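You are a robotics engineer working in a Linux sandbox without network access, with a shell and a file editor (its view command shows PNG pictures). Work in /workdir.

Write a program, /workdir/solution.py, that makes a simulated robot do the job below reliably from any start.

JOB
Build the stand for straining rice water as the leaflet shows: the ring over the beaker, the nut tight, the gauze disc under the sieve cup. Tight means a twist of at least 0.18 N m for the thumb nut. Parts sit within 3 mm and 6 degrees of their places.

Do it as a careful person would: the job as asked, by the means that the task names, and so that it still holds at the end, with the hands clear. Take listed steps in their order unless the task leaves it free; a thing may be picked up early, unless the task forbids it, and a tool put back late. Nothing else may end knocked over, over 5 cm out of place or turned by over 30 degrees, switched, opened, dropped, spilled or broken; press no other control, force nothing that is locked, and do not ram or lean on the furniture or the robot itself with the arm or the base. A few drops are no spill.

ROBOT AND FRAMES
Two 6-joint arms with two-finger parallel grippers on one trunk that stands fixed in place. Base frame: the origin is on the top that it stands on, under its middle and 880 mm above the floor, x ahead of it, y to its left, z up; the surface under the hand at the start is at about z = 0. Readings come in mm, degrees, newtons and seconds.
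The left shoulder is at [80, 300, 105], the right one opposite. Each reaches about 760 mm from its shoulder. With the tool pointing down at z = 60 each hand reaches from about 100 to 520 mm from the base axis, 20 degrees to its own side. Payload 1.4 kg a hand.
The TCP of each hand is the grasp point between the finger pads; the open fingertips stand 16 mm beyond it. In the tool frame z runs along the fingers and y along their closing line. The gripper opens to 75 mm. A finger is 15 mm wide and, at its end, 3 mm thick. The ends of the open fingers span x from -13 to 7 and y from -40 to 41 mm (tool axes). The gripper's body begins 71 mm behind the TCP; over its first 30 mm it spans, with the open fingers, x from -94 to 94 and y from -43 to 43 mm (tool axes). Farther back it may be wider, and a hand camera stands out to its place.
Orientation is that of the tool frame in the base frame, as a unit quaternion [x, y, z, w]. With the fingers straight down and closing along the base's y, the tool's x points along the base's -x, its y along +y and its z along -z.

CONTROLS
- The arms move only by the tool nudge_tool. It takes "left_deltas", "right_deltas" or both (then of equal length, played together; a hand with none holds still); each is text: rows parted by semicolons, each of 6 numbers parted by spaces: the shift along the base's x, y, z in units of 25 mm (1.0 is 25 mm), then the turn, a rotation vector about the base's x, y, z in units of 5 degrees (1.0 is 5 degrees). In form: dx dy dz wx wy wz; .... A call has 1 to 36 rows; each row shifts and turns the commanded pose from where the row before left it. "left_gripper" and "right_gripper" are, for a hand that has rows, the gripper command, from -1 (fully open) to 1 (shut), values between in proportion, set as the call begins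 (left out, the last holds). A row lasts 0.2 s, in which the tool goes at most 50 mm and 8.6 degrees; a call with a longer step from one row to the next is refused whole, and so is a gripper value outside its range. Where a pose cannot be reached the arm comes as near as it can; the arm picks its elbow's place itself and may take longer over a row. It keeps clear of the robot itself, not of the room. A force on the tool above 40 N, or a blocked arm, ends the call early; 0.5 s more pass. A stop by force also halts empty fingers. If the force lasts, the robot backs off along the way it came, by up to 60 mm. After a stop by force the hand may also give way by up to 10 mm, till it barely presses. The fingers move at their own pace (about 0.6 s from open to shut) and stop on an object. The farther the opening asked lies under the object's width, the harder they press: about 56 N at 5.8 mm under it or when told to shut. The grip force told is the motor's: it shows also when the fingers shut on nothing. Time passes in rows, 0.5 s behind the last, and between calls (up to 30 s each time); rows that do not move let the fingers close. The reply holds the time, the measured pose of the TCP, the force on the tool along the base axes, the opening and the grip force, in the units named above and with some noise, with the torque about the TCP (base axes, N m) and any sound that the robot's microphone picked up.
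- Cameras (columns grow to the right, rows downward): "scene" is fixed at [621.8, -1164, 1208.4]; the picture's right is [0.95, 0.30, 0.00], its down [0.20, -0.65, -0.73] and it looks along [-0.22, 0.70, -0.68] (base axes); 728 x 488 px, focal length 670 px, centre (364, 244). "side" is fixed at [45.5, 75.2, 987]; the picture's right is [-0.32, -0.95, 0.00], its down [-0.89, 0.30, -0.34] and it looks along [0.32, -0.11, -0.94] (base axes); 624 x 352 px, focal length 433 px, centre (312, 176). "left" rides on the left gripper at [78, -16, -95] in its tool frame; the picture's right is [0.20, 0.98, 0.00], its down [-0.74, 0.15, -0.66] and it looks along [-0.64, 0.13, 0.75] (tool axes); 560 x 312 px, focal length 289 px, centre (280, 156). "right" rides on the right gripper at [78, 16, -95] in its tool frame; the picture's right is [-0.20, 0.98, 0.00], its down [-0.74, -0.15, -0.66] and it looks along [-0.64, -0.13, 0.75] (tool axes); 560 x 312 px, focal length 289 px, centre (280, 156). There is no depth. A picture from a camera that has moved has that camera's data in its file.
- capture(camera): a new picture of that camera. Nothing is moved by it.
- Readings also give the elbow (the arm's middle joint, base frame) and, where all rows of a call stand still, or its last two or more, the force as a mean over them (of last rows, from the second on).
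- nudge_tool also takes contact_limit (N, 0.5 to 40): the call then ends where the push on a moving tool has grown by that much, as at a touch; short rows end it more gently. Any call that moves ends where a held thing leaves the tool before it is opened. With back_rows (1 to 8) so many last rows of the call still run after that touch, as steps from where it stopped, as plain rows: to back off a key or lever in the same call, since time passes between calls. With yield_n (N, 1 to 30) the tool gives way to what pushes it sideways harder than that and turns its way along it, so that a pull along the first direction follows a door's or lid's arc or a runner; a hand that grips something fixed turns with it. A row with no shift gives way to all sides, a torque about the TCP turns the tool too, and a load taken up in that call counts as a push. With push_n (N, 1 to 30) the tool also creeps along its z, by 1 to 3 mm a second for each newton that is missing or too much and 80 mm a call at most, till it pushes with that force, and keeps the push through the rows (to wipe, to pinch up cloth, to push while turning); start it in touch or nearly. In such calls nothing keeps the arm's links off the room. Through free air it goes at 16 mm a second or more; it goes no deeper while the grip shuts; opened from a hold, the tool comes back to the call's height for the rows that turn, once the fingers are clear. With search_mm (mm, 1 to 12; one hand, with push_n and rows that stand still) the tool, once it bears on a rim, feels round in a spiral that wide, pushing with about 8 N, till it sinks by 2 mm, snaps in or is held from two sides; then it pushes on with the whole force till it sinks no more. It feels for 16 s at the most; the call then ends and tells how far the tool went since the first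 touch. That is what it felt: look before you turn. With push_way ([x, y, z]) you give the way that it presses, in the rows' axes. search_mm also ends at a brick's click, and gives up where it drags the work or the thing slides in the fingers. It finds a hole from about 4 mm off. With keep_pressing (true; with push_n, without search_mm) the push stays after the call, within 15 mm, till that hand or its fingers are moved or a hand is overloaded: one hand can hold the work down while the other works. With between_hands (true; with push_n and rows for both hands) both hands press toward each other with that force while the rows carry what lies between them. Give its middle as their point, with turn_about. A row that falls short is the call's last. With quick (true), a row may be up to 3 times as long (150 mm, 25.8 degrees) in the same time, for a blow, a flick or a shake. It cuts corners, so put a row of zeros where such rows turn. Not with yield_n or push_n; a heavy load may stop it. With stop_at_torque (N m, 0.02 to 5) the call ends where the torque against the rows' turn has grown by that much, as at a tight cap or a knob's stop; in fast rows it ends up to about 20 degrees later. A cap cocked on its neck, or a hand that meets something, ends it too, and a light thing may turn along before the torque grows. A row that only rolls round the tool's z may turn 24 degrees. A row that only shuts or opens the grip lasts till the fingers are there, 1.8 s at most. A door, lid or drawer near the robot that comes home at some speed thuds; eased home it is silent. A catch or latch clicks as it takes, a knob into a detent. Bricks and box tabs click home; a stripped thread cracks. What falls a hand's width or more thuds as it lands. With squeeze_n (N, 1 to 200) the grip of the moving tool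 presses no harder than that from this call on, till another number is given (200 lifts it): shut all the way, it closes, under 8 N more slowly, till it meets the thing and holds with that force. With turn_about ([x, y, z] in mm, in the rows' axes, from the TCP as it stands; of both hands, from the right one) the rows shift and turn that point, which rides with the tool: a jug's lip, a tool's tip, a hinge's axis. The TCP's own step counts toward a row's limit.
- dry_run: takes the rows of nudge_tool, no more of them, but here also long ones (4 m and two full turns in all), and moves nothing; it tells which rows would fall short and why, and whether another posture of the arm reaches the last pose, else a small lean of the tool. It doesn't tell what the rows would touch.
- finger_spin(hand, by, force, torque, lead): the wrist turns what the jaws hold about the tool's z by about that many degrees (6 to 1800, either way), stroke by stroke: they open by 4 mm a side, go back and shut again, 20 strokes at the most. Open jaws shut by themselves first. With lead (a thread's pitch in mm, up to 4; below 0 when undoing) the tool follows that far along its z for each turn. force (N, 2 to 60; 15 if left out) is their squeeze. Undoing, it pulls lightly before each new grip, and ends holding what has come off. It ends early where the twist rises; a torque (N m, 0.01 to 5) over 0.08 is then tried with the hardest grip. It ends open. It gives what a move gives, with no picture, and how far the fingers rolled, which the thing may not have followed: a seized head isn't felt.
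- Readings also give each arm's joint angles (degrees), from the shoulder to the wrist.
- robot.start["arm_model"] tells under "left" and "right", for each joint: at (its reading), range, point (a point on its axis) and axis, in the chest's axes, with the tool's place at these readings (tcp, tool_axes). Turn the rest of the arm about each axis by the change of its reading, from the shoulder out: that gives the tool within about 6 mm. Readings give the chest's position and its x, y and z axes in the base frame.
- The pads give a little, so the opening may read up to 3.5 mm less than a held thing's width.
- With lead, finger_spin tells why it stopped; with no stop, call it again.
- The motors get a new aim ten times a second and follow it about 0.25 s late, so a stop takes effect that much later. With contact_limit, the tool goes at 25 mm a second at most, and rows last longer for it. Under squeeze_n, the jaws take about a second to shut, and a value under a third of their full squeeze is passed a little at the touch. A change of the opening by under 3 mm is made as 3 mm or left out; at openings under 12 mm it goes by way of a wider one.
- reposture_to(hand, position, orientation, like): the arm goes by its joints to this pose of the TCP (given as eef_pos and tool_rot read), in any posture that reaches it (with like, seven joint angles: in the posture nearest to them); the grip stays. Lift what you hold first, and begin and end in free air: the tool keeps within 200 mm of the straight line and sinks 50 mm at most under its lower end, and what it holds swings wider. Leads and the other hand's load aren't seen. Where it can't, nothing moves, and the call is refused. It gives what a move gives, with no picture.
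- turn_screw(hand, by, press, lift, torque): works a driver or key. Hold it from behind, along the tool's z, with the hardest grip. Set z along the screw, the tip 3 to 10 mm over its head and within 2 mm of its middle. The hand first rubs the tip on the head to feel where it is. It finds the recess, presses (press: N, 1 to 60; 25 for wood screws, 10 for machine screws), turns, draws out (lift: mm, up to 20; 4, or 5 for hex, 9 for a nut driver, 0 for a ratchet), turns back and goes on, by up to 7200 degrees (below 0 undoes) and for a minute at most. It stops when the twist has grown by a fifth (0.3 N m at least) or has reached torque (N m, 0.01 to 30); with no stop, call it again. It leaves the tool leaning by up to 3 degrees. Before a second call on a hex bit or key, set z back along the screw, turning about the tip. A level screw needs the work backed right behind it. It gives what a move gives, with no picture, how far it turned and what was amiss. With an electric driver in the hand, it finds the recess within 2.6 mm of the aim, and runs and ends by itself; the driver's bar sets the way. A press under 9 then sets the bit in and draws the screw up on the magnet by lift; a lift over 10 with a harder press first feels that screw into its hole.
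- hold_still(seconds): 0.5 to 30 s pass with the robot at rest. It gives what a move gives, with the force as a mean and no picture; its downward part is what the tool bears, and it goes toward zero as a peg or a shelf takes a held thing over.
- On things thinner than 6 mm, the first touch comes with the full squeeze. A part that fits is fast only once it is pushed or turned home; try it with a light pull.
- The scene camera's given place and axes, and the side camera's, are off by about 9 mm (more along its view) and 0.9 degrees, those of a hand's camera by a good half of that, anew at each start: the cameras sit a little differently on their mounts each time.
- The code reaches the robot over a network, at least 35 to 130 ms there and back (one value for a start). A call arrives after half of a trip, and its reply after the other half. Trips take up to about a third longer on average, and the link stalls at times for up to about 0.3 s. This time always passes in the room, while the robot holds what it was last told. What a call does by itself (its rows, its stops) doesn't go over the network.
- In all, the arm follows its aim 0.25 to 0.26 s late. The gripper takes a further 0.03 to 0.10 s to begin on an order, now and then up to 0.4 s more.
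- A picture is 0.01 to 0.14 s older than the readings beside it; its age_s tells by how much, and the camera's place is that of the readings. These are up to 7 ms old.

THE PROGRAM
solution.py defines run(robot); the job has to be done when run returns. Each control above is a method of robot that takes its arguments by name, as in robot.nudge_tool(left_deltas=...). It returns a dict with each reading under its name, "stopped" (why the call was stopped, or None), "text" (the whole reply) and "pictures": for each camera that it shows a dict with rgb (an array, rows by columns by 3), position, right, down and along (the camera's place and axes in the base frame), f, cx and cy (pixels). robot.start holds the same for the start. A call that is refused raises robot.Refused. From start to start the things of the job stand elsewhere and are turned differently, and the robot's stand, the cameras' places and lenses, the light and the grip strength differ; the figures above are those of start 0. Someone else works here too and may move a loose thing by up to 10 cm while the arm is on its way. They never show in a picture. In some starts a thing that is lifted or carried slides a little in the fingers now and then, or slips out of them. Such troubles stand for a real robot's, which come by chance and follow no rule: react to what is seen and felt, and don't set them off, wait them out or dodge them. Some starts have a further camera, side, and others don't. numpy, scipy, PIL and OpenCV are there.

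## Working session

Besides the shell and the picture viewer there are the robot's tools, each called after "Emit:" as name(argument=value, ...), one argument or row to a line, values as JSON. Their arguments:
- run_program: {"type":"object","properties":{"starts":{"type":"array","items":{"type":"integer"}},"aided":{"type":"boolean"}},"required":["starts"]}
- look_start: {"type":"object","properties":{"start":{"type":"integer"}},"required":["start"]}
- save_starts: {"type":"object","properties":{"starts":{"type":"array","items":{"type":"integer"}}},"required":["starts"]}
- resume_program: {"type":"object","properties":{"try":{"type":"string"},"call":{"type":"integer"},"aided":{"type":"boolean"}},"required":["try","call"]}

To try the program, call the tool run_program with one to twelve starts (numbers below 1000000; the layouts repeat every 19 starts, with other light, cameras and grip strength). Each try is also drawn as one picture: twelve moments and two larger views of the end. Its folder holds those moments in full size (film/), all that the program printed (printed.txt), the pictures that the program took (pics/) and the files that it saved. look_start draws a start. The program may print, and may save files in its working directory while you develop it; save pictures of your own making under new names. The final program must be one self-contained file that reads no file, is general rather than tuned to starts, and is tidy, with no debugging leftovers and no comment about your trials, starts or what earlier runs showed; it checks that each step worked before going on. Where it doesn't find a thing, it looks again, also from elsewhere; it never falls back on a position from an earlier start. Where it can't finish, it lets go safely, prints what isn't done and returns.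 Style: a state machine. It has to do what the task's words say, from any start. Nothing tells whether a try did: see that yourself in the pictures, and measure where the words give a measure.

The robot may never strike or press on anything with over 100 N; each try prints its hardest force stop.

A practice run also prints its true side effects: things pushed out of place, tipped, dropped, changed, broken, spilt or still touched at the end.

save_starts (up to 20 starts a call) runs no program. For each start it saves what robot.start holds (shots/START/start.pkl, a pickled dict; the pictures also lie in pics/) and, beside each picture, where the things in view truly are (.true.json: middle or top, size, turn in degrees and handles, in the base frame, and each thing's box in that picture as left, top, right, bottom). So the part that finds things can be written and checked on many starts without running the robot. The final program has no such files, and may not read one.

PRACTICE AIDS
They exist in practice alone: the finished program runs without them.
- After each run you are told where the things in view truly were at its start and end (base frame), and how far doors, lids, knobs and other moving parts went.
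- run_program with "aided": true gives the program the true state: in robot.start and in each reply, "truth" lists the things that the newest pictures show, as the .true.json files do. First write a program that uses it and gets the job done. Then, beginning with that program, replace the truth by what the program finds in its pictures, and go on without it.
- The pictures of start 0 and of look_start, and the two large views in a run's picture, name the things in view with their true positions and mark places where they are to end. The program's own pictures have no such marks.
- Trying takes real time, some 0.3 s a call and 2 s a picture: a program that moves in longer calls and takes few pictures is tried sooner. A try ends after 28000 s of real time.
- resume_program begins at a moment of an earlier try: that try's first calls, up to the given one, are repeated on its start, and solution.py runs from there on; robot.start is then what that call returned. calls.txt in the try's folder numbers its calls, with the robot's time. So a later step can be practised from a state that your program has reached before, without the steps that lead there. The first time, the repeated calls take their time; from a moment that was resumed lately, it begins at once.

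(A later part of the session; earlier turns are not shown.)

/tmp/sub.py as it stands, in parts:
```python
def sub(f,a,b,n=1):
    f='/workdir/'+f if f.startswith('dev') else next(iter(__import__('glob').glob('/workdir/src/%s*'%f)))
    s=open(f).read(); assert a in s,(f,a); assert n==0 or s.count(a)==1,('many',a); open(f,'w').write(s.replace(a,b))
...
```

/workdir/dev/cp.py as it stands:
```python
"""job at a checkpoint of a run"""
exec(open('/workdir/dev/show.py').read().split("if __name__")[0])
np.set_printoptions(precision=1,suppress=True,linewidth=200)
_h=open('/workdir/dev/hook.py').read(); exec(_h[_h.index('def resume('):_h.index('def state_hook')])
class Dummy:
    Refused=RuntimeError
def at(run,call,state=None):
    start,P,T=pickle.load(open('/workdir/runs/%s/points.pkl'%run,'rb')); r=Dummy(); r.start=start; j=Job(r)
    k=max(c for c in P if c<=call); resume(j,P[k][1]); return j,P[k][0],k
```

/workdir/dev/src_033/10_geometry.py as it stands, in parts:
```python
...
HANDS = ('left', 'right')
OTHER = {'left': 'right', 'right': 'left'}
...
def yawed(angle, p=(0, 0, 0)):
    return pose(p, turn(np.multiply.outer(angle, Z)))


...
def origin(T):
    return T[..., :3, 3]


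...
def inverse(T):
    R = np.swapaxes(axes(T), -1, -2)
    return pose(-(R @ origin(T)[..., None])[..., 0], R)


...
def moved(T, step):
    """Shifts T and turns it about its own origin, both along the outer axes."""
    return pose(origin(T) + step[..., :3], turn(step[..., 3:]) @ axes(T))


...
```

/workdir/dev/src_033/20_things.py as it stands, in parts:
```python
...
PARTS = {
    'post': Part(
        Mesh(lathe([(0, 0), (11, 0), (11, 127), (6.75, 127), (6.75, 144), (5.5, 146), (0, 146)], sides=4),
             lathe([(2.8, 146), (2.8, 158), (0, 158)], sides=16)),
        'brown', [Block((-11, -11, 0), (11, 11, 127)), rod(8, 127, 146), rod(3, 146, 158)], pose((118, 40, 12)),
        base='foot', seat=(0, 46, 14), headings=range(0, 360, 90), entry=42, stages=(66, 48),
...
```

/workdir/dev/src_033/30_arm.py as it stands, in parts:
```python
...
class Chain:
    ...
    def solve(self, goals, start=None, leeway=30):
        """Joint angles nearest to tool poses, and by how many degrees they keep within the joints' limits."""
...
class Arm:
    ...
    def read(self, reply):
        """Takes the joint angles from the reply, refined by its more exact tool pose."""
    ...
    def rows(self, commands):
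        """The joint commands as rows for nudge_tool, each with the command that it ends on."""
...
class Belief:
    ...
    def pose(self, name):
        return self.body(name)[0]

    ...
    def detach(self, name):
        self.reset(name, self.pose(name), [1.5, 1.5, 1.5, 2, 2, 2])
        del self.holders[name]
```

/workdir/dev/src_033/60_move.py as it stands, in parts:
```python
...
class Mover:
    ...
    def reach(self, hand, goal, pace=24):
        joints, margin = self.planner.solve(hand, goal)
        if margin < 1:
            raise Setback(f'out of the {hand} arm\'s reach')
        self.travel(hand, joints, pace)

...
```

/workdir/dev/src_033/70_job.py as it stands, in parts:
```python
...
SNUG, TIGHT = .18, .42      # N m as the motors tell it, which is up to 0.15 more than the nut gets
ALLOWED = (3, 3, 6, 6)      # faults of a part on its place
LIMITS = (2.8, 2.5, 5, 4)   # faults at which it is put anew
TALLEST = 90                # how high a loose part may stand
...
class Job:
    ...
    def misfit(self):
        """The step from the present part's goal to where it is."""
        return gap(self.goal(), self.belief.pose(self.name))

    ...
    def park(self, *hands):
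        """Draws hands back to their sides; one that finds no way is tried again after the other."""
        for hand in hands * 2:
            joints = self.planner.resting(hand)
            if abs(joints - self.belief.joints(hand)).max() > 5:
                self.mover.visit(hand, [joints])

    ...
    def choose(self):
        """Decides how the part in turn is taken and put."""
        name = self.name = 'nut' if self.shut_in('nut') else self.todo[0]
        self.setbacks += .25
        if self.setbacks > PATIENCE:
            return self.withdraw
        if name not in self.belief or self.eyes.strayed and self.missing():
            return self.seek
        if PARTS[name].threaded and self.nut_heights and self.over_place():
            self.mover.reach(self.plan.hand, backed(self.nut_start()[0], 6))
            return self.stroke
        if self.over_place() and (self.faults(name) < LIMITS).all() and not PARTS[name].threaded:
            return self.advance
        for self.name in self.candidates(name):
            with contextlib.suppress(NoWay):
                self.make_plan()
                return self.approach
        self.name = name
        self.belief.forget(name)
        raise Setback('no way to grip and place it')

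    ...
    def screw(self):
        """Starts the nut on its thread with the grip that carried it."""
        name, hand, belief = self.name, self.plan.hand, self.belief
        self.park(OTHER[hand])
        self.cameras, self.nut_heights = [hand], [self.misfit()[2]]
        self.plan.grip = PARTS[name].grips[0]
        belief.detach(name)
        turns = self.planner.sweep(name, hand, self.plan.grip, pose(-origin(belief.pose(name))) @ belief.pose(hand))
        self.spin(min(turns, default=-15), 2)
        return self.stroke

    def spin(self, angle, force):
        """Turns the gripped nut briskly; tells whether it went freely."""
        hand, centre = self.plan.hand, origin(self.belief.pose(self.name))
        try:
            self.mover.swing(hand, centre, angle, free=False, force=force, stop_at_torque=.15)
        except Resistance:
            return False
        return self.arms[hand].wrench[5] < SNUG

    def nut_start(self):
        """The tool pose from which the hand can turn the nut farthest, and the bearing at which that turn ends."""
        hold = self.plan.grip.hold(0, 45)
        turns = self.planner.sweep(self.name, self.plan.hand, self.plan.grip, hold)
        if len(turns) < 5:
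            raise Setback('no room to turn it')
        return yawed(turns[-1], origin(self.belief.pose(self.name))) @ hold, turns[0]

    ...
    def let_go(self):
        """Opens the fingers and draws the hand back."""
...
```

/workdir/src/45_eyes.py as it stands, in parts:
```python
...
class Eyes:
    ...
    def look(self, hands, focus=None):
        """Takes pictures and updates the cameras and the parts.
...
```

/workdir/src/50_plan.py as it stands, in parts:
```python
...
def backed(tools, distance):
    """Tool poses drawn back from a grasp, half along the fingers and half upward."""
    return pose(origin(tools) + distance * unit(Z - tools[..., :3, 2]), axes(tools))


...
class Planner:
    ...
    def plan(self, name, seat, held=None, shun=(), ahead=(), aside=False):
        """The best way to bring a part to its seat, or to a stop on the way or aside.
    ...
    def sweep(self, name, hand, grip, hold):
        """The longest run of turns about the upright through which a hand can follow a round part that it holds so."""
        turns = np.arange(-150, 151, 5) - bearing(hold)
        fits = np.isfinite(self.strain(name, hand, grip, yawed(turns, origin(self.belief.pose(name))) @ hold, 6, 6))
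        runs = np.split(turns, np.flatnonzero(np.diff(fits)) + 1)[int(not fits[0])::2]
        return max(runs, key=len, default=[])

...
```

```bash
cd /workdir; export OMP_NUM_THREADS=1 OPENBLAS_NUM_THREADS=1; python3 - <<'E'
import pickle,numpy as np
exec(open('/workdir/dev/cp.py').read())
calls,_=pickle.load(open('runs/033_start74/calls.pkl','rb'))
for i in [*range(284,297),*range(511,524)]:
    n,kw,r=calls[i]
    if 'right_eef_pos' in r: print(i,n[:6],kw.get('right_deltas','').count(';')+1,r['right_eef_pos'],r['right_force'],r['right_joint angles'],r['stopped'] or '')
for c in (282,509):
    j,s,k=at('033_start74',c); print(k,s,j.arms['right'].sliding.round(2).tolist(),j.arms['right'].sticking.round(2).tolist())
E
./L 033_start74 400 526 210 | grep 'trim\|swing' | tail -22; sed -n 60,140p src/30_arm.py
```

```text
284 repost 1 [392.3, 48.0, 202.1] [1.1, 2.0, 1.8] [55.6, 33.5, 0.0, 48.9, 72.0, 129.2, 54.1] 
285 nudge_ 19 [414.5, 38.7, 210.0] [-4.5, -1.5, -2.2] [34.2, 34.7, 0.0, 46.2, 72.3, 48.9, -58.9] 
287 repost 1 [411.8, 37.4, 209.7] [0.9, 1.1, 3.0] [34.2, 35.1, 0.0, 45.4, 73.8, 48.6, -59.8] 
288 nudge_ 4 [405.2, 35.4, 200.4] [-2.0, -0.9, -1.2] [34.2, 36.3, 0.0, 44.8, 76.5, 47.7, -60.6] 
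289 nudge_ 4 [408.4, 35.9, 210.2] [-2.5, -1.0, -1.4] [34.2, 35.9, 0.0, 43.6, 76.3, 48.2, -61.0] 
290 nudge_ 3 [409.9, 37.1, 202.1] [-0.3, -0.6, -0.3] [34.2, 37.0, 0.0, 43.4, 76.3, 48.2, -60.3] 
291 repost 1 [409.9, 37.2, 202.1] [1.3, 0.9, 1.4] [34.2, 37.0, 0.0, 43.3, 76.3, 48.2, -60.3] 
292 nudge_ 3 [407.4, 35.6, 212.7] [1.8, 0.3, 2.2] [34.2, 35.7, 0.0, 43.3, 76.4, 48.2, -60.3] 
293 nudge_ 4 [410.1, 36.6, 200.1] [0.8, 0.2, 1.1] [34.2, 37.2, 0.0, 43.4, 76.4, 48.5, -60.2] 
294 nudge_ 3 [407.1, 35.6, 211.7] [-1.6, -0.6, -0.6] [34.2, 35.6, 0.0, 43.7, 76.3, 48.1, -60.1] 
295 nudge_ 2 [408.1, 35.9, 218.2] [-4.7, -0.6, -2.8] [34.1, 35.5, 0.0, 42.5, 76.5, 48.1, -60.2] 
296 nudge_ 1 [408.2, 35.7, 221.7] [0.1, 0.0, 0.4] [34.1, 35.6, 0.0, 41.7, 76.9, 48.1, -60.2] 
511 repost 1 [393.2, 49.2, 195.2] [-0.6, -0.5, 0.2] [56.6, 34.7, 0.0, 49.3, 72.6, 133.2, 59.8] 
512 nudge_ 21 [415.5, 42.8, 200.4] [-3.7, -1.9, -2.0] [34.1, 38.6, 0.0, 41.5, 76.8, 46.8, -66.1] 
514 repost 1 [413.4, 40.9, 200.2] [-0.2, 0.9, -0.2] [34.1, 38.7, 0.0, 41.3, 77.9, 46.8, -67.1] 
515 nudge_ 4 [406.8, 35.2, 203.6] [1.8, 0.3, 1.9] [33.7, 38.7, 0.0, 40.1, 81.0, 46.1, -67.5] 
516 nudge_ 4 [410.9, 37.8, 195.6] [1.4, 0.1, 1.1] [33.7, 40.3, 0.0, 39.2, 80.9, 45.8, -67.8] 
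517 nudge_ 3 [412.1, 39.6, 200.8] [-1.6, -0.1, -0.4] [33.6, 40.2, 0.0, 38.5, 80.8, 45.3, -68.3] 
518 repost 1 [412.4, 39.7, 200.9] [0.5, 0.3, -0.6] [33.6, 40.2, 0.0, 38.5, 80.8, 45.3, -68.4] 
519 nudge_ 3 [410.0, 37.3, 205.8] [1.1, 0.8, 1.3] [33.6, 40.2, 0.0, 37.1, 82.3, 45.6, -68.0] 
520 nudge_ 4 [414.6, 40.4, 191.5] [-1.8, -0.1, -1.7] [33.6, 42.9, 0.0, 35.5, 82.5, 45.7, -67.2] 
521 nudge_ 4 [419.0, 43.2, 214.3] [-1.5, -1.3, -0.8] [33.6, 43.5, 0.0, 29.6, 84.0, 45.7, -67.2] 
522 nudge_ 2 [425.0, 46.4, 222.6] [-3.9, -1.0, -2.1] [33.5, 44.1, 0.0, 27.2, 83.4, 45.7, -67.2] 
523 nudge_ 1 [425.7, 47.3, 219.3] [-2.2, -0.5, -1.9] [33.6, 44.6, 0.0, 27.0, 83.5, 45.7, -67.2] 
281 stroke [[0.84, 1.45, 1.11, 0.66, 1.28, 1.08], [1.19, 0.95, 1.23, 0.91, 1.33, 0.93]] [[0.8, 1.5, 1.3, 1.68, 1.3, 0.96], [0.8, 1.34, 1.3, 1.3, 1.68, 1.36]]
508 stroke [[0.8, 1.45, 1.1, 0.4, 1.23, 1.83], [1.19, 1.17, 0.4, 0.56, 1.32, 0.92]] [[1.02, 0.84, 1.92, 1.54, 1.2, 0.8], [1.62, 1.0, 1.3, 2.4, 1.42, 0.8]]
428 trim True 4 [-0.5 -0.7 -0.1 -0.8 0 0.4]
430 swing -115 to -14.1 tcp [-1.75 1.91 11.61] F [-2.9 -4.8 0.9] T [-0.01 0.02 0.04] lag [0.31 2.75 -2.49 1.72 0.54 1.68] w 27.1
434 swing 120 to 104.7 tcp [7.88 3.45 14.52] F [-5.1 -1.1 -2.6] T [0.01 -0.07 -0.02] lag [-0.22 2.35 -2.89 3.47 -1.11 -1.86] w 47.9
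443 trim True 8 [0.9 -1 -1.1 0.6 -0.3 0.9]
445 swing -121 to -14.2 tcp [-1 1.81 10.32] F [-1.7 -5.2 0.3] T [-0.04 0.05 0.05] lag [0.36 2.17 -1.2 1.22 0.43 1.76] w 27.1
449 swing 120 to 104.7 tcp [7.43 4.33 13.57] F [-4.1 -3 -3.1] T [0.01 -0.01 -0.02] lag [-0.26 2.15 -2.3 3.06 -1.07 -2.02] w 48.2
452 trim True 2 [-0.5 -0.8 -0.8 0.2 -0.2 1.1]
454 swing -121 to -14.2 tcp [-1.05 1.21 11.34] F [-1.1 -4 -0.5] T [-0.03 0.1 0.06] lag [0.36 1.99 -0.75 0.53 0.48 1.73] w 27.1
458 swing 119 to 104.9 tcp [5.64 4.15 12.42] F [-4.1 -1.4 -2.7] T [0.03 -0.04 -0.04] lag [-0.35 2.41 -3.02 3.31 -1.1 -2.01] w 47.9
467 trim False 8 [-0.5 -0.1 -5.8 -0.5 0.5 0.6]
469 swing -121 to -13.8 tcp [-1.09 1.8 6.87] F [-2.4 -4.8 -0.1] T [-0.04 0.03 0.07] lag [0.1 2.5 -1.26 0.63 0.38 1.86] w 27.1
473 swing 119 to 105.1 tcp [7.29 4.9 10.21] F [-4.6 -2.3 -1.5] T [0.01 -0.04 -0.02] lag [-0.31 1.68 -1.67 2.63 -1.01 -1.81] w 47.9
477 trim True 3 [0.5 -0.1 0.3 0.2 -0.5 0.8]
479 swing -121 to -14.4 tcp [-1.76 2.45 11.51] F [-3.2 -4.1 0] T [0.04 0.05 0.06] lag [0.21 1.76 -0.18 0.56 0.56 1.09] w 26.4
483 swing 120 to 105.1 tcp [6.22 4.87 11.65] F [-4.8 -1.4 -2.7] T [-0.01 -0.05 -0.05] lag [-0.47 1.78 -1.73 3 -1.28 -1.88] w 47.5
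491 trim True 7 [-0.5 -0.5 -0.4 -0.4 0.1 0.7]
493 swing -121 to -14.3 tcp [1.11 -0.98 18.49] F [-2.9 -4 0.3] T [-0.06 0.03 0.11] lag [0.41 2.92 -2.18 1.58 -0.06 1.94] w 26.4
497 swing 120 to 105.0 tcp [6.99 4.31 11.6] F [-4.1 -2.1 -2.1] T [0.02 -0.04 -0.04] lag [-0.4 2.14 -2.29 3.17 -1.31 -1.8] w 48.5
506 trim False 8 [0.2 -0.1 -4.6 1.6 1.2 1.2]
508 swing -121 to -13.6 tcp [-0.34 -0.79 8.95] F [-1.9 -4.4 0.1] T [-0.12 0.13 0.13] lag [0.33 2.92 -2.31 1.64 0.43 2.51] w 26.7
512 swing 119 to 105.1 tcp [6.36 3.66 11.97] F [-3.7 -1.9 -2] T [0.03 -0.06 -0.02] lag [-0.37 2.23 -2.55 3.11 -1.13 -1.71] w 47.5
521 trim False 8 [9.6 6.1 14 2.1 -1.5 0.9]
        margin = np.minimum(joints - self.low, self.high - joints).min(-1)
        return joints, np.where(norm(miss) < .5, margin, -99)


class Arm:
    """The readings of an arm and what it was last told."""

    def __init__(self, hand, start):
        self.hand = hand
        chest = pose(start['chest position'], Rotation.from_matrix(np.transpose(start['chest axes'])).as_matrix())
        self.chain = Chain(start['arm_model'][hand], chest)
        self.read(start)
        self.command = self.reading.copy()
        self.way, self.rows_sent = np.zeros(6), 0
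        self.sliding, self.sticking = np.ones((2, 6)), np.full((2, 6), 1.3)

    def read(self, reply):
        """Takes the joint angles from the reply, refined by its more exact tool pose."""
        hand = self.hand
        self.pose = pose(reply[hand + '_eef_pos'], Rotation.from_quat(reply[hand + '_tool_rot']).as_matrix())
        self.posture = list(reply[hand + '_joint angles'])
        angles = np.array(self.posture)[self.chain.live]
        tool, J = self.chain.jacobian(angles)
        weights = 1 / np.array([.15, .15, .15, .07, .07, .07])
        J, miss = J * weights[:, None], gap(tool, self.pose) * weights
        self.reading = angles + np.linalg.solve(J.T @ J + np.eye(6) / .11 ** 2, J.T @ miss)
        self.width = reply[hand + '_gripper_width']
        self.wrench = np.r_[reply[hand + '_force'], reply[hand + '_wrist_torque']]

    def preload(self):
        """The side of its backlash that each motor bears on, from -1 to 1."""
        return np.tanh((self.command - self.reading) / PLAY_WIDTH)

    def lead(self, factors=1, joints=None):
        """The friction of each joint along its present way, times the factors that were learnt for that way."""
        leads = (FRICTION + LOADING * (self.reading if joints is None else joints)[1]) * factors
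        return self.way * np.where(self.way > 0, leads[1], leads[0])

    def rows(self, commands):
        """The joint commands as rows for nudge_tool, each with the command that it ends on."""
        rows, last = [], self.command
        for command in np.clip(commands, self.chain.low + .5, self.chain.high - .5):
            step = gap(*self.chain.tool(np.array([last, command])))
            count = int(max(norm(step[:3]) / 45, norm(step[3:]) / 7.8)) + 1
            joints = np.linspace(last, command, count + 1)
            tools = self.chain.tool(joints)
            for step, end in zip(gap(tools[:-1], tools[1:]) / [25, 25, 25, 5, 5, 5], joints[1:]):
                rows.append((' '.join(f'{value:.5f}' for value in step), end))
            last = command
        return rows


# ------------------------------------------------------------------------------------------------------ belief

class Belief:
    """Gaussian estimate of the robot's place, the arms' and cameras' errors and the parts' poses.

    Each variable has six numbers. A pose comes with its sensitivity: its twist for a change of the variables.
    The pose of a held part is kept relative to the tool.
    """
    SLACK = np.array([.1, .15, .18, .25, .18, .12])

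    def __init__(self, arms, start):
        self.arms = arms
        names = ['base', *itertools.product(HANDS, ('offset', 'slack', 'play', 'mount')), *PARTS]
        self.slots = {name: slice(6 * i, 6 * i + 6) for i, name in enumerate(names)}
        self.size = 6 * len(names)
        self.values, self.covariance, self.holders = {}, np.zeros((self.size, self.size)), {}
        self.seen_at, self.last_places = {hand: arm.reading for hand, arm in arms.items()}, {}
        self.reset('base', pose((-360, 0, 0)), [150, 150, 2, .1, .1, 1.5])
        for hand, arm in arms.items():
            self.reset((hand, 'offset'), np.zeros(6), [1, 1, 1.5, 2.5, 2.5, 2.5])
            self.reset((hand, 'slack'), np.zeros(6), self.SLACK)
            self.reset((hand, 'play'), PLAY.copy(), [.1, .06, .08, .15, .12, .1])
            mount = inverse(arm.pose) @ View(start['pictures'][hand]).pose
            self.reset((hand, 'mount'), mount, [4, 4, 5, .5, .5, .5])

    def __contains__(self, name):
        return name in self.values or name in FIXTURES

    def reset(self, name, value, spread):
```

```bash
cd /workdir; export OMP_NUM_THREADS=1 OPENBLAS_NUM_THREADS=1; cat > dev/cmds.py <<'E'
"""cmds.py RUN HAND FROM TO: commanded joints minus readings, row by row"""
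exec(open('/workdir/dev/cp.py').read())
run,hand,a,b=sys.argv[1:5]; a,b=int(a),int(b)
calls,_=pickle.load(open('/workdir/runs/%s/calls.pkl'%run,'rb')); j,s,k=at(run,a); arm=j.arms[hand]; T=None
np.set_printoptions(precision=1,suppress=True,linewidth=250)
for i in range(a-15,b+1):
    n,kw,r=calls[i]
    if isinstance(r,str): continue
    before=arm.reading.copy(); rows=[]
    if n=='reposture_to' and kw['hand']==hand: T=pose(kw['position'],Rotation.from_quat(kw['orientation']).as_matrix()); rows=[T]
    elif hand+'_deltas' in kw and T is not None:
        for row in kw[hand+'_deltas'].split(';'):
            T=moved(T,np.array(row.split(),float)*[25,25,25,5,5,5]); rows.append(T)
    else: continue
    arm.read(r)
    if i>=a: print(i,n[:6],'t',r['t'],'moved',arm.reading-before,'cmd-before',*[arm.chain.solve(x,arm.reading,0)[0]-before for x in rows[-4:]])
E
python3 dev/cmds.py 033_start74 right 287 296;python3 dev/cmds.py 033_start74 right 514 523; sed -n 1,22p src/30_arm.py; sed -n 140,200p src/30_arm.py
```

```text
287 repost t 552.8 moved [ 0.   0.3 -0.8  1.5 -0.1 -0.9] cmd-before [-0.1  0.1 -0.   0.4 -0.6 -0.6]
288 nudge_ t 554.1 moved [-0.   1.3 -0.6  2.7 -0.9 -0.8] cmd-before [-0.2  0.2 -0.1  3.7 -0.6 -0.7] [-0.2  3.  -0.1  3.3 -3.  -1.9] [-0.2  0.6 -0.1  3.3 -1.3 -1.1] [-0.2  0.6 -0.1  2.2 -1.3 -1.1]
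289 nudge_ t 555.5 moved [-0.  -0.5 -1.2 -0.2  0.5 -0.4] cmd-before [-0.2 -0.2 -0.1 -2.7  0.7 -0.7] [-0.2 -5.  -0.1 -2.   2.4 -0.7] [-0.2 -0.8 -0.1 -2.   0.9 -0.7] [-0.2 -0.8 -0.1 -1.3  0.9 -0.7]
290 nudge_ t 556.7 moved [-0.   1.1 -0.2 -0.  -0.   0.6] cmd-before [-0.2  0.2 -0.1 -0.3  0.5  0.5] [-0.2  3.  -0.1 -0.3  0.5  2.3] [-0.2  0.8 -0.1 -0.3  0.5  1. ]
291 repost t 557.5 moved [ 0.   0.  -0.1  0.   0.   0. ] cmd-before [-0.2  0.2 -0.1 -0.3  0.5  0.4]
292 nudge_ t 558.6 moved [ 0.  -1.4 -0.   0.1  0.1  0. ] cmd-before [-0.2 -0.3 -0.1  0.1  0.5  0.4] [-0.2 -4.9 -0.1  1.   0.5  0.4] [-0.2 -0.7 -0.1  0.3  0.5  0.4]
293 nudge_ t 560.1 moved [-0.   1.5  0.1 -0.   0.2  0.1] cmd-before [-0.2  2.3 -0.1  0.1  0.5  0.4] [-0.2  2.6 -0.1  0.1  1.9  1.4] [-0.2  2.6 -0.1  0.1  0.6  0.6] [-0.2  1.1 -0.1  0.1  0.6  0.6]
294 nudge_ t 561.3 moved [-0.  -1.6  0.3 -0.2 -0.3  0. ] cmd-before [-0.2 -0.2 -0.1  0.1 -0.8  0.4] [-0.2 -4.8 -0.1  0.1 -1.9  0.4] [-0.2 -0.9 -0.1  0.1 -1.1  0.4]
295 nudge_ t 562.3 moved [-0.  -0.1 -1.2  0.3  0.  -0. ] cmd-before [-0.2 -0.3 -0.1  0.1 -0.6  0.4] [-0.2 -0.3 -0.1  0.1 -0.6  0.4]
296 nudge_ t 564.9 moved [-0.   0.  -0.8  0.4  0.   0. ] cmd-before [-0.1 -0.2  1.1 -0.2 -0.6  0.4]
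514 repost t 951.2 moved [-0.   0.  -0.2  1.1 -0.1 -1. ] cmd-before [-0.1  0.1 -0.1  0.4 -0.5 -0.9]
515 nudge_ t 952.6 moved [-0.3  0.  -1.2  3.1 -0.7 -0.4] cmd-before [-0.2  0.2 -0.1  4.9 -2.1 -1. ] [-1.2  0.2 -0.1  3.2 -1.9 -1. ] [-0.6  0.2 -0.1  3.2 -1.9 -1. ] [-0.6  0.2 -0.1  2.3 -1.3 -1. ]
516 nudge_ t 954.0 moved [-0.1  1.6 -0.9 -0.1 -0.3 -0.3] cmd-before [-0.2  0.2 -0.1 -1.7 -0.5 -1. ] [-0.2  3.4 -0.1 -1.4 -1.7 -1. ] [-0.2  0.8 -0.1 -1.4 -0.7 -1. ] [-0.2  0.8 -0.1 -1.  -0.7 -1. ]
517 nudge_ t 955.1 moved [-0.1 -0.1 -0.7 -0.2 -0.5 -0.5] cmd-before [-0.2 -0.2 -0.1 -0.2 -0.5 -1. ] [-0.2 -3.3 -0.1 -0.2 -2.2 -1. ] [-0.2 -0.7 -0.1 -0.2 -1.  -1. ]
518 repost t 955.9 moved [-0.   0.  -0.  -0.  -0.  -0.2] cmd-before [-0.2 -0.2 -0.1 -0.2 -0.5 -1. ]
519 nudge_ t 957.1 moved [ 0.  -0.  -1.4  1.5  0.3  0.4] cmd-before [-0.2 -0.2 -0.1  0.1  0.7  0.5] [-0.2 -0.2 -0.1  2.4  1.7  1.6] [-0.2 -0.2 -0.1  0.8  0.7  1. ]
520 nudge_ t 958.5 moved [ 0.   2.7 -1.5  0.2  0.1  0.9] cmd-before [-0.2  2.6 -0.1  0.1  0.5  2. ] [-0.2  3.  -0.1  0.1  1.5  1.7] [-0.2  3.  -0.1  0.1  0.6  1.7] [-0.2  1.  -0.1  0.1  0.6  1.3]
521 nudge_ t 959.8 moved [-0.   0.6 -5.9  1.5  0.   0. ] cmd-before [-0.2  0.2 -5.   3.2  0.5  0.4] [-0.2  0.2 -4.2  2.9  0.5  0.4] [-0.2  0.2 -4.2  2.9  0.5  0.4] [-0.2  0.2 -2.3  2.6  0.5  0.4]
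522 nudge_ t 960.8 moved [-0.1  0.6 -2.4 -0.6  0.   0. ] cmd-before [-0.2  0.1  0.9  0.2  0.5  0.4] [-0.2  0.1  0.9  0.2  0.5  0.4]
523 nudge_ t 963.4 moved [ 0.   0.5 -0.2  0.1 -0.  -0. ] cmd-before [-0.1 -0.4  3.3  0.8  0.5  0.4]


# -------------------------------------------------------------------------------------------------------- arms

# how far a command leads a joint that slides down or up its range, and what each degree of the shoulder's lean adds
FRICTION = np.array([(.7, 1.15, 1.3, 1.45, 1, 1.05), (.55, 1.1, .9, 1.15, .8, .85)])
LOADING = np.array([0, .018, .004, 0, 0, 0])
STIFFNESS = np.array([80, 80, 80, 10, 10, 10]) * RAD      # N m a degree
PLAY, PLAY_WIDTH = np.array([.2, .03, .03, .05, .18, .1]), np.array([.22, 1, 1, 1, .7, .8])
WIDEST = 75
ELBOW = 30, 132         # straighter, the arm has no reach to spare; bent farther, the hand would meet its own arm


class Chain:
    """Kinematics of an arm in the base frame, for one posture or many."""

    def __init__(self, model, chest):
        self.live = [i for i, (low, high) in enumerate(model['range']) if high > low]
        self.zero = np.array(model['at'])[self.live]
        self.low, self.high = np.array(model['range'])[self.live].T
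        self.low[2], self.high[2] = ELBOW
        self.points = place(chest, np.array(model['point'])[self.live])
    def reset(self, name, value, spread):
        slot = self.slots[name]
        self.values[name], self.covariance[slot], self.covariance[:, slot] = value, 0, 0
        self.widen(name, spread)

    def widen(self, name, spread):
        self.covariance[self.slots[name], self.slots[name]] += np.diag(np.square(spread))

    def sway(self, names, pivot, spread):
        """Allows for parts to have turned together about a point."""
        modes = np.zeros((self.size, 3))
        for name in names:
            modes[self.slots[name]] = np.vstack([-skew(origin(self.values[name]) - pivot) * RAD, np.eye(3)])
        self.covariance += modes @ modes.T * spread ** 2

    def forget(self, name):
        self.last_places[name] = place(self.pose(name), PARTS[name].mesh.centre)
        self.reset(name, None, np.zeros(6))
        del self.values[name]
        self.holders.pop(name, None)

    def shift(self, step):
        for name, value in self.values.items():
            part = step[self.slots[name]]
            self.values[name] = moved(value, part) if value.ndim == 2 else value + part

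    def save(self):
        return dict(self.values), self.covariance.copy()

    def restore(self, saved):
        self.values, self.covariance = dict(saved[0]), saved[1].copy()

    @contextlib.contextmanager
    def supposing(self, poses):
        """Takes parts to stand at other poses for a while."""
        values, self.values = self.values, {**self.values, **dict(poses)}
        try:
            yield
        finally:
            self.values = values

    def drift(self, hand):
        """Lets the posture-bound share of an arm's error fade and renew as far as the arm has moved."""
        travel = abs(self.arms[hand].reading - self.seen_at[hand])
        self.seen_at[hand] = self.arms[hand].reading
        keep, slot = np.exp(-(travel + travel.max()) / 120), self.slots[hand, 'slack']
        self.values[hand, 'slack'] = self.values[hand, 'slack'] * keep
        self.covariance[slot] *= keep[:, None]
        self.covariance[:, slot] *= keep
        self.widen((hand, 'slack'), self.SLACK * np.sqrt(1 - keep ** 2) + .05 * ramp(travel, 0, .3))

    def bias(self, hand):
        return self.values[hand, 'offset'] + self.values[hand, 'slack']

    def joints(self, hand):
        arm = self.arms[hand]
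        return arm.reading + self.bias(hand) - self.values[hand, 'play'] * arm.preload()

    def link(self, name, parent=None):
        outer, sensitivity = parent or (np.eye(4), np.zeros((6, self.size)))
        T, own = outer @ self.values[name], np.zeros((6, self.size))
```

```bash
cd /workdir; export OMP_NUM_THREADS=1 OPENBLAS_NUM_THREADS=1; cat > dev/creep.py <<'E'
"""creep.py RUN...: joints that move in calls with a constant command"""
import pickle,glob,sys,numpy as np,os
np.set_printoptions(precision=1,suppress=True,linewidth=250)
for d in sorted(sum((glob.glob('/workdir/runs/%s*'%a) for a in sys.argv[1:]),[])):
    calls,_=pickle.load(open(d+'/calls.pkl','rb')); last=None; out=[]; n0=0
    for i,(n,kw,r) in enumerate(calls):
        if isinstance(r,str) or 'left_joint angles' not in r: continue
        for h in('left','right'):
            g=kw.get(h+'_gripper')
            if last and g is not None:
                n0+=1
                q=np.array(r[h+'_joint angles'])[[0,1,3,4,5,6]]; m=q-np.array(last[h+'_joint angles'])[[0,1,3,4,5,6]]
                if abs(m[1:3]).max()>.35: out.append('%d%s%s@%d'%(i,h[0],m[1:4],q[2]))
        last=r
    print(os.path.basename(d),n0,len(out),*out[:7])
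E
python3 dev/creep.py 033 032; python3 - <<'E'
import pickle
calls,_=pickle.load(open('/workdir/runs/033_start74/calls.pkl','rb'))
for i in (512,522,523): print(calls[i][2]['text'][:330].replace('\n',' | '))
print(calls[0][2]['arm_model']['right']['range'])
E
```

```text
032_start55 80 4 287r[ 0.   0.7 -0.1]@47 308r[ 0.  -0.6  0.1]@45 424r[-0.1 -0.6  0.2]@35 434r[-0.1  0.9 -0.2]@39
032_start59 76 0
032_start60 74 0
032_start61 82 1 765l[ 0.1  0.6 -0.1]@34
032_start62 80 1 317l[ 0.   0.5 -0.2]@65
032_start63 80 1 439r[0.  0.5 0. ]@40
032_start64 26 0
032_start65 27 0
032_start66 72 0
032_start67 68 1 605l[-0.1  0.4  0. ]@64
033_start64 72 0
033_start65 84 1 340l[0.  0.4 0. ]@60
033_start68 14 0
033_start69 76 0
033_start70 82 3 153l[ 0.2 -0.4  0.3]@60 241r[0.  0.4 0. ]@65 656l[0.  0.6 0.1]@38
033_start71 68 0
033_start72 94 5 309r[-0.2  0.7 -0.6]@42 433r[-0.1 -0.5  0.2]@41 466r[ 0.   0.7 -0.1]@35 513r[-0.1  1.  -0.1]@37 538r[0.  0.6 0. ]@35
033_start73 82 0
033_start74 108 5 203r[0.1 1.6 0. ]@44 296r[ 0.1 -0.8  0.4]@41 492r[ 0.  -1.5  0.6]@36 523r[ 0.5 -0.2  0.1]@27 730r[-0.1  0.4  0. ]@66
033_start75 78 1 410l[-0.1  0.5 -0.3]@50
t: 950.1 | left_eef_pos: [223.9, 310.9, 199.5] | left_tool_rot: [0.006, 0.978, 0.017, 0.209] | left_force: [0.9, -0.2, -0.2] | left_wrist_torque: [-0.01, 0.0, -0.02] | left_gripper_width: 74.9 | left_grip_force: 0.2 | left_joint angles: [-2.2, -32.5, 0.0, 110.6, 77.6, 90.8, -3.1] | left_elbow: [-62.2, 294.9, 327.9] | right_eef_pos: [415.5, 42.8, 
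t: 960.8 | left_eef_pos: [224.0, 310.9, 199.5] | left_tool_rot: [0.006, 0.978, 0.017, 0.209] | left_force: [-0.4, -0.2, -0.5] | left_wrist_torque: [0.0, 0.0, 0.0] | left_gripper_width: 74.9 | left_grip_force: 0.0 | left_joint angles: [-2.2, -32.5, 0.0, 110.6, 77.6, 90.8, -3.1] | left_elbow: [-62.2, 294.9, 327.9] | right_eef_pos: [425.0, 46.4, 222
t: 963.4 | left_eef_pos: [224.0, 310.9, 199.5] | left_tool_rot: [0.005, 0.978, 0.017, 0.209] | left_force: [-1.2, -1.2, 0.1] | left_mean force: [0.01, -0.02, 0.01] | left_wrist_torque: [0.0, 0.03, -0.03] | left_gripper_width: 74.9 | left_grip_force: 0.0 | left_joint angles: [-2.2, -32.5, 0.0, 110.6, 77.6, 90.8, -3.1] | left_elbow: [-62.2, 294.9, 
[[-148.0, 173.0], [-88.0, 118.0], [0.0, 0.0], [2.0, 175.0], [-88.0, 88.0], [2.0, 178.0], [-118.0, 118.0]]
```

```bash
cd /workdir; export OMP_NUM_THREADS=1 OPENBLAS_NUM_THREADS=1; cat > dev/sweeps.py <<'E'
"""sweeps.py RUN...: the nut's sweeps that each hand has"""
exec(open('/workdir/dev/cp.py').read())
import re
for d in sorted(sum((glob.glob('/workdir/runs/%s*'%a) for a in sys.argv[1:]),[])):
    run=os.path.basename(d); P=pickle.load(open(d+'/points.pkl','rb'))[1]; ks=[k for k in P if P[k][0]=='stroke']
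    if not ks: continue
    j,s,k=at(run,ks[1]); grip=PARTS['nut'].grips[0]; out=[]
    for h in HANDS:
        hold=grip.hold(0,45); t=j.planner.sweep('nut',h,grip,hold)
        q,m=j.planner.solve(h,yawed(t,origin(j.belief.pose('nut')))@hold) if len(t) else (np.zeros((1,6)),0)
        out.append('%s %d..%d (%d) elbow %d..%d ok %d'%(h[0],t[0],t[-1],t[-1]-t[0],q[:,2].min(),q[:,2].max(),5*(q[:,2]>48).sum()-5) if len(t) else h[0]+' none')
    L=[l for l in open(d+'/log.txt') if ks[0]<=int(l.split()[0])<=ks[-1]+10 and ' trim ' in l]
    print(run,origin(inverse(j.belief.values['base']))[:2].round(),j.plan.hand[0],'|',*out,'| strokes',len(ks),'bad trims',sum('False' in l for l in L),'calls %.1f'%np.mean([int(l.split()[3]) for l in L]))
E
python3 dev/sweeps.py 032 033
```

```text
032_start55 [386. -15.] r | l -100..25 (125) elbow 53..91 ok 125 r -10..100 (110) elbow 47..81 ok 105 | strokes 19 bad trims 1 calls 3.8
032_start59 [334. -52.] r | l -110..15 (125) elbow 59..94 ok 125 r -20..110 (130) elbow 62..97 ok 130 | strokes 17 bad trims 0 calls 3.1
032_start60 [380.  -4.] l | l -100..25 (125) elbow 60..94 ok 125 r -10..100 (110) elbow 45..80 ok 100 | strokes 18 bad trims 0 calls 3.4
032_start61 [377.   7.] l | l -100..25 (125) elbow 63..95 ok 125 r -10..100 (110) elbow 41..78 ok 100 | strokes 18 bad trims 1 calls 4.3
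032_start62 [391.  45.] l | l -95..35 (130) elbow 63..98 ok 130 r 5..90 (85) elbow 39..66 ok 70 | strokes 17 bad trims 0 calls 3.3
032_start63 [383. -10.] r | l -100..25 (125) elbow 56..93 ok 125 r -10..100 (110) elbow 47..81 ok 105 | strokes 19 bad trims 1 calls 3.8
032_start66 [332.  -5.] l | l -105..25 (130) elbow 68..101 ok 130 r -10..110 (120) elbow 54..89 ok 120 | strokes 17 bad trims 0 calls 3.1
032_start67 [325.  -4.] l | l -105..25 (130) elbow 69..102 ok 130 r -10..110 (120) elbow 56..90 ok 120 | strokes 17 bad trims 0 calls 3.8
033_start64 [328. -60.] r | l -110..15 (125) elbow 59..94 ok 125 r -20..110 (130) elbow 65..99 ok 130 | strokes 17 bad trims 0 calls 3.4
033_start65 [380.   0.] l | l -100..25 (125) elbow 61..95 ok 125 r -10..100 (110) elbow 42..79 ok 100 | strokes 17 bad trims 0 calls 3.4
033_start69 [394.  48.] l | l -95..35 (130) elbow 63..98 ok 130 r 10..90 (80) elbow 37..64 ok 65 | strokes 17 bad trims 0 calls 3.0
033_start70 [336. -51.] r | l -110..15 (125) elbow 60..94 ok 125 r -20..105 (125) elbow 62..96 ok 125 | strokes 18 bad trims 0 calls 3.2
033_start71 [344.  45.] l | l -100..30 (130) elbow 76..106 ok 130 r 0..105 (105) elbow 41..76 ok 95 | strokes 17 bad trims 0 calls 2.6
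033_start72 [384.  36.] r | l -95..35 (130) elbow 63..98 ok 130 r 5..95 (90) elbow 42..70 ok 80 | strokes 24 bad trims 3 calls 4.5
033_start73 [384.  -6.] r | l -100..25 (125) elbow 57..93 ok 125 r -10..100 (110) elbow 44..79 ok 100 | strokes 20 bad trims 1 calls 4.4
033_start74 [386. -15.] r | l -100..25 (125) elbow 53..91 ok 125 r -10..100 (110) elbow 47..81 ok 100 | strokes 21 bad trims 5 calls 5.2
033_start75 [392. -56.] l | l -100..15 (115) elbow 47..84 ok 110 r -20..100 (120) elbow 52..88 ok 120 | strokes 18 bad trims 0 calls 3.9
```

```bash
cd /workdir; export OMP_NUM_THREADS=1 OPENBLAS_NUM_THREADS=1; python3 - <<'E'
exec(open('/workdir/dev/sub.py').read())
sub('70','LIMITS = (2.8, 2.5, 5, 4)   # faults at which it is put anew','LIMITS = (4, 2.5, 5, 4)     # faults at which it is put anew; no guide leaves it 3 mm of play sideways')
sub('70','''            self.mover.reach(self.plan.hand, backed(self.nut_start()[0], 6))
            return self.stroke
''','''            return self.face_nut
''')
sub('70','''        self.cameras, self.nut_heights = [hand], [self.misfit()[2]]
''','''        self.nut_heights = [self.misfit()[2]]
''')
sub('70','''        self.spin(min(turns, default=-15), 2)
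        return self.stroke
''','''        self.spin(min(turns, default=-15), 2)
        self.let_go()
        return self.face_nut

    def face_nut(self):
        """Brings the hand that can turn the nut farthest before it."""
        grip = self.plan.grip = PARTS[self.name].grips[0]
        hand = self.plan.hand = max(HANDS, key=lambda hand: len(self.planner.sweep(self.name, hand, grip, NUT_HOLD)))
        self.cameras = [hand]
        self.park(OTHER[hand])
        self.mover.reach(hand, backed(self.nut_start()[0], 35))
        self.eyes.look([hand], self.name)
        return self.stroke
''')
sub('70','''        self.plan.grip = PARTS[name].grips[0]
        belief.detach(name)''','''        belief.detach(name)''')
sub('70','''        hold = self.plan.grip.hold(0, 45)
        turns = self.planner.sweep(self.name, self.plan.hand, self.plan.grip, hold)
''','''        turns = self.planner.sweep(self.name, self.plan.hand, self.plan.grip, NUT_HOLD)
''')
sub('70','''origin(self.belief.pose(self.name))) @ hold, turns[0]''','''origin(self.belief.pose(self.name))) @ NUT_HOLD, turns[0]''')
sub('70','''ALLOWED = (3, 3, 6, 6) ''','''NUT_HOLD = PARTS['nut'].grips[0].hold(0, 45)
ALLOWED = (3, 3, 6, 6) ''')
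E
python3 build.py; ./L 033_start72 100 135 230 | grep -v 'route\|jaws\|line '; grep -n "def screw" -A12 src/70_job.py
```

```text
2566 lines
102 trim True 0 [-2.2 -0.7 -1.6 -0.2 0.3 0.1]
103 look r beaker None at [-70.3 161.3 37.5 99 42.6 -102.2] TRUE [-100 131 39] t88 y-58.0 err [-0.1 0 -0.5] t89 | fix=0.40
106 trim True 1 [0.2 0.4 0.6 0.3 0.3 0.2]
107 == lift ['beaker'] t=221.1
109 look r beaker None misfit [-89.9 188.2 36.3 -25.4 -99.6 91.4] slip [0.6 -0.1 0.1 0.5 0 0] TRUE [-100 129 64] t88 y-60.0 err [0.3 0.9 -0.5] t88 | fix=0.46
109 == carry ['beaker'] t=223.2
109 plan right pitch 45 bearing 46 > -75 
114 == align ['beaker'] t=247.3
116 look lr beaker True misfit [0.1 2.4 35.5 4.8 1.2 0.3] slip [5.7 0.1 1.6 0.5 5.4 -0.9] TRUE [21 -29 103] t5 y115.0 err [0 -0.1 0.8] t5 | fix=0.54 fix=0.49 beak=0.26(0.5) beak=0.29(0.7) beak=0.31(0.8)
123 trim True 5 [-0.6 -0.1 0.1 0 -0.1 -0.3]
125 look lr beaker False misfit [0.9 -0.9 13.9 -0.2 -0.1 -0.4] slip [5.6 0 1.6 0.6 5.3 -0.9] TRUE [21 -29 82] t0 y114.0 err [-0.2 0.3 0.4] t0 | fix=0.50 fix=0.49 beak=0.30(0.7) beak=0.30(0.7) beak=0.30(0.7) beak=0.07(0.0) beak=0.1
125 == recover ['beaker'] t=257.4
125 == lift ['beaker'] t=257.4
127 look r beaker None misfit [-0.7 -1.5 29.7 -0.4 0.3 -0.4] slip [5.6 0 1.6 0.6 5.3 -0.9] TRUE [19 -29 98] t0 y114.0 err [0.5 -0.2 0.2] t0 | fix=0.48
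127 == carry ['beaker'] t=261.0
127 plan right pitch 40 bearing -77 > -76 
133 == align ['beaker'] t=278.1
135 look lr beaker True misfit [-1.1 -0.1 31.8 -0.2 0.1 -0.2] slip [0.1 0 0 -0.2 0.1 0.2] TRUE [19 -28 100] t0 y114.0 err [0 0.1 0.3] t0 | fix=0.54 fix=0.48 beak=0.31(1.3) beak=0.30(1.2) beak=0.31(1.3) cup=0.56 cup=0.56
412:    def screw(self):
413-        """Starts the nut on its thread with the grip that carried it."""
414-        name, hand, belief = self.name, self.plan.hand, self.belief
415-        self.park(OTHER[hand])
416-        self.nut_heights = [self.misfit()[2]]
417-        belief.detach(name)
418-        turns = self.planner.sweep(name, hand, self.plan.grip, pose(-origin(belief.pose(name))) @ belief.pose(hand))
419-        self.spin(min(turns, default=-15), 2)
420-        self.let_go()
421-        return self.face_nut
422-
423-    def face_nut(self):
424-        """Brings the hand that can turn the nut farthest before it."""
```

```bash
cd /workdir; export OMP_NUM_THREADS=1 OPENBLAS_NUM_THREADS=1; ./L 033_start72 57 102 200 | grep  'plan\|look\|search' | cut -c1-170; grep -h 'STOP' runs/03[23]*/log.txt | grep -v STOPPED | awk '{$1="";print}' | sed 's/  */ /g' | grep -o 'STOP.*' | sort | uniq -c | sort -rn | head -30
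```

```text
 57 look rl post True at [20.1 45.9 25.8 0 0 0.4] TRUE [20 46 105] t0 y-90.0 err [0.1 -0.1 -0.2] t0 | fix=0.50 fix=0.61 post=0.50(1.5)
 61 plan left pitch 115 bearing 0 > 45 STOP [-70 160 37.7 98.9 41 -102.3]
 64 look l beaker True at [-179 151.9 26 -124.8 0.4 129.4] TRUE [-221 152 27] t88 y-101.0 err [-0.5 0.2 0.5] t88 | fix=0.37 fix=0.37 beak=0.39(1.6)
 64 search beaker True [-179 151.6 26.2 -124.8 0.5 129.2] TRUE [-221 152 27] t88 y-101.0 err [-0.5 0 0.7] t88 | beak=0.16(0.0) beak=0.12(0.0) beak=0.11(0.0) beak=0.14(0.0
 69 look l beaker True at [-179 151.6 26 -124.8 0.5 129.2] TRUE [-221 152 27] t88 y-101.0 err [-0.4 0 0.5] t88 | fix=0.35 fix=0.35 beak=0.38(1.6)
 74 look l beaker True misfit [-107.8 -8.9 17.8 -0.2 -0.8 -45.4] slip [0 0.4 -0.7 0.3 0.1 -0.2] TRUE [-220 152 56] t89 y-96.0 err [-0.3 -0.5 0.4] t89 | fix=0.24 fix=0.25 
 74 plan left pitch 115 bearing -1 > 45 STOP [-70 160 37.7 98.9 41 -102.3]
 77 look l beaker True misfit [0.5 -1 28.4 0.3 0.2 -0.4] slip [-0.2 0.1 0.2 0 0 -0.1] TRUE [-99 129 68] t88 y-57.0 err [-0.8 0.2 -0.5] t88 | fix=0.43 beak=0.44(1.8)
 91 look l beaker True at [-70.4 161.1 37.1 99.1 42.5 -102.6] TRUE [-100 131 39] t88 y-58.0 err [-0.3 0 -0.8] t88 | fix=0.49 beak=0.41(1.7)
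 91 plan right pitch 45 bearing 45 > -75 
 96 look r beaker None at [-70.4 161.2 37.3 99.1 42.4 -102.5] TRUE [-100 131 39] t88 y-58.0 err [-0.3 0.1 -0.6] t89 | fix=0.49
 99 look r beaker None at [-70.3 161.3 37.5 99 42.6 -102.3] TRUE [-100 131 39] t88 y-58.0 err [-0.1 0 -0.5] t89 | fix=0.45
 99 search beaker False [-70.3 161.3 37.5 99 42.6 -102.3] TRUE [-100 131 39] t88 y-58.0 err [-0.1 0 -0.5] t89 | beak=0.18(0.0) beak=0.15(0.0) beak=0.22(0.0) beak=0.13(0.0
      9 STOP [-100. 120. 12. 0. 0. 0.]
      7 STOP [-80. 130. 12. 0. 0. -60.]
      6 STOP [-80. 130. 12. 0. 0. 0.]
      6 STOP [-80. 130. 12. 0. 0. -30.]
      6 STOP [ -70. -100. 12. 0. 0. 0.]
      4 STOP [-80. 130. 12. 0. 0. -75.]
      4 STOP [ -70. 160. 37.7 98.9 41. -102.3]
      3 STOP [-80. 130. 12. 0. 0. -90.]
      3 STOP [-80. 130. 12. 0. 0. -15.]
      3 STOP [-70. -80. 12. 0. 0. 0.]
      2 STOP [-85.7 104.3 25.8 -35.2 84.9 35.2]
      2 STOP [-80. 130. 12. 0. 0. 15.]
      2 STOP [-70. 120. 12. 0. 0. 0.]
      2 STOP [-70. -90. 12. 0. 0. 0.]
      2 STOP [-100. 110. 12. 0. 0. 0.]
      2 STOP [ 100. -100. 12. 0. 0. 0.]
      1 STOP [-208. 70. 13.8 0. 90. 0. ]
      1 STOP [-100. 130. 12. 0. 0. 0.]
      1 STOP [ 0. -150. 12. 0. 0. -45.]
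      1 STOP [ -60. -100. 12. 0. 0. 0.]
```

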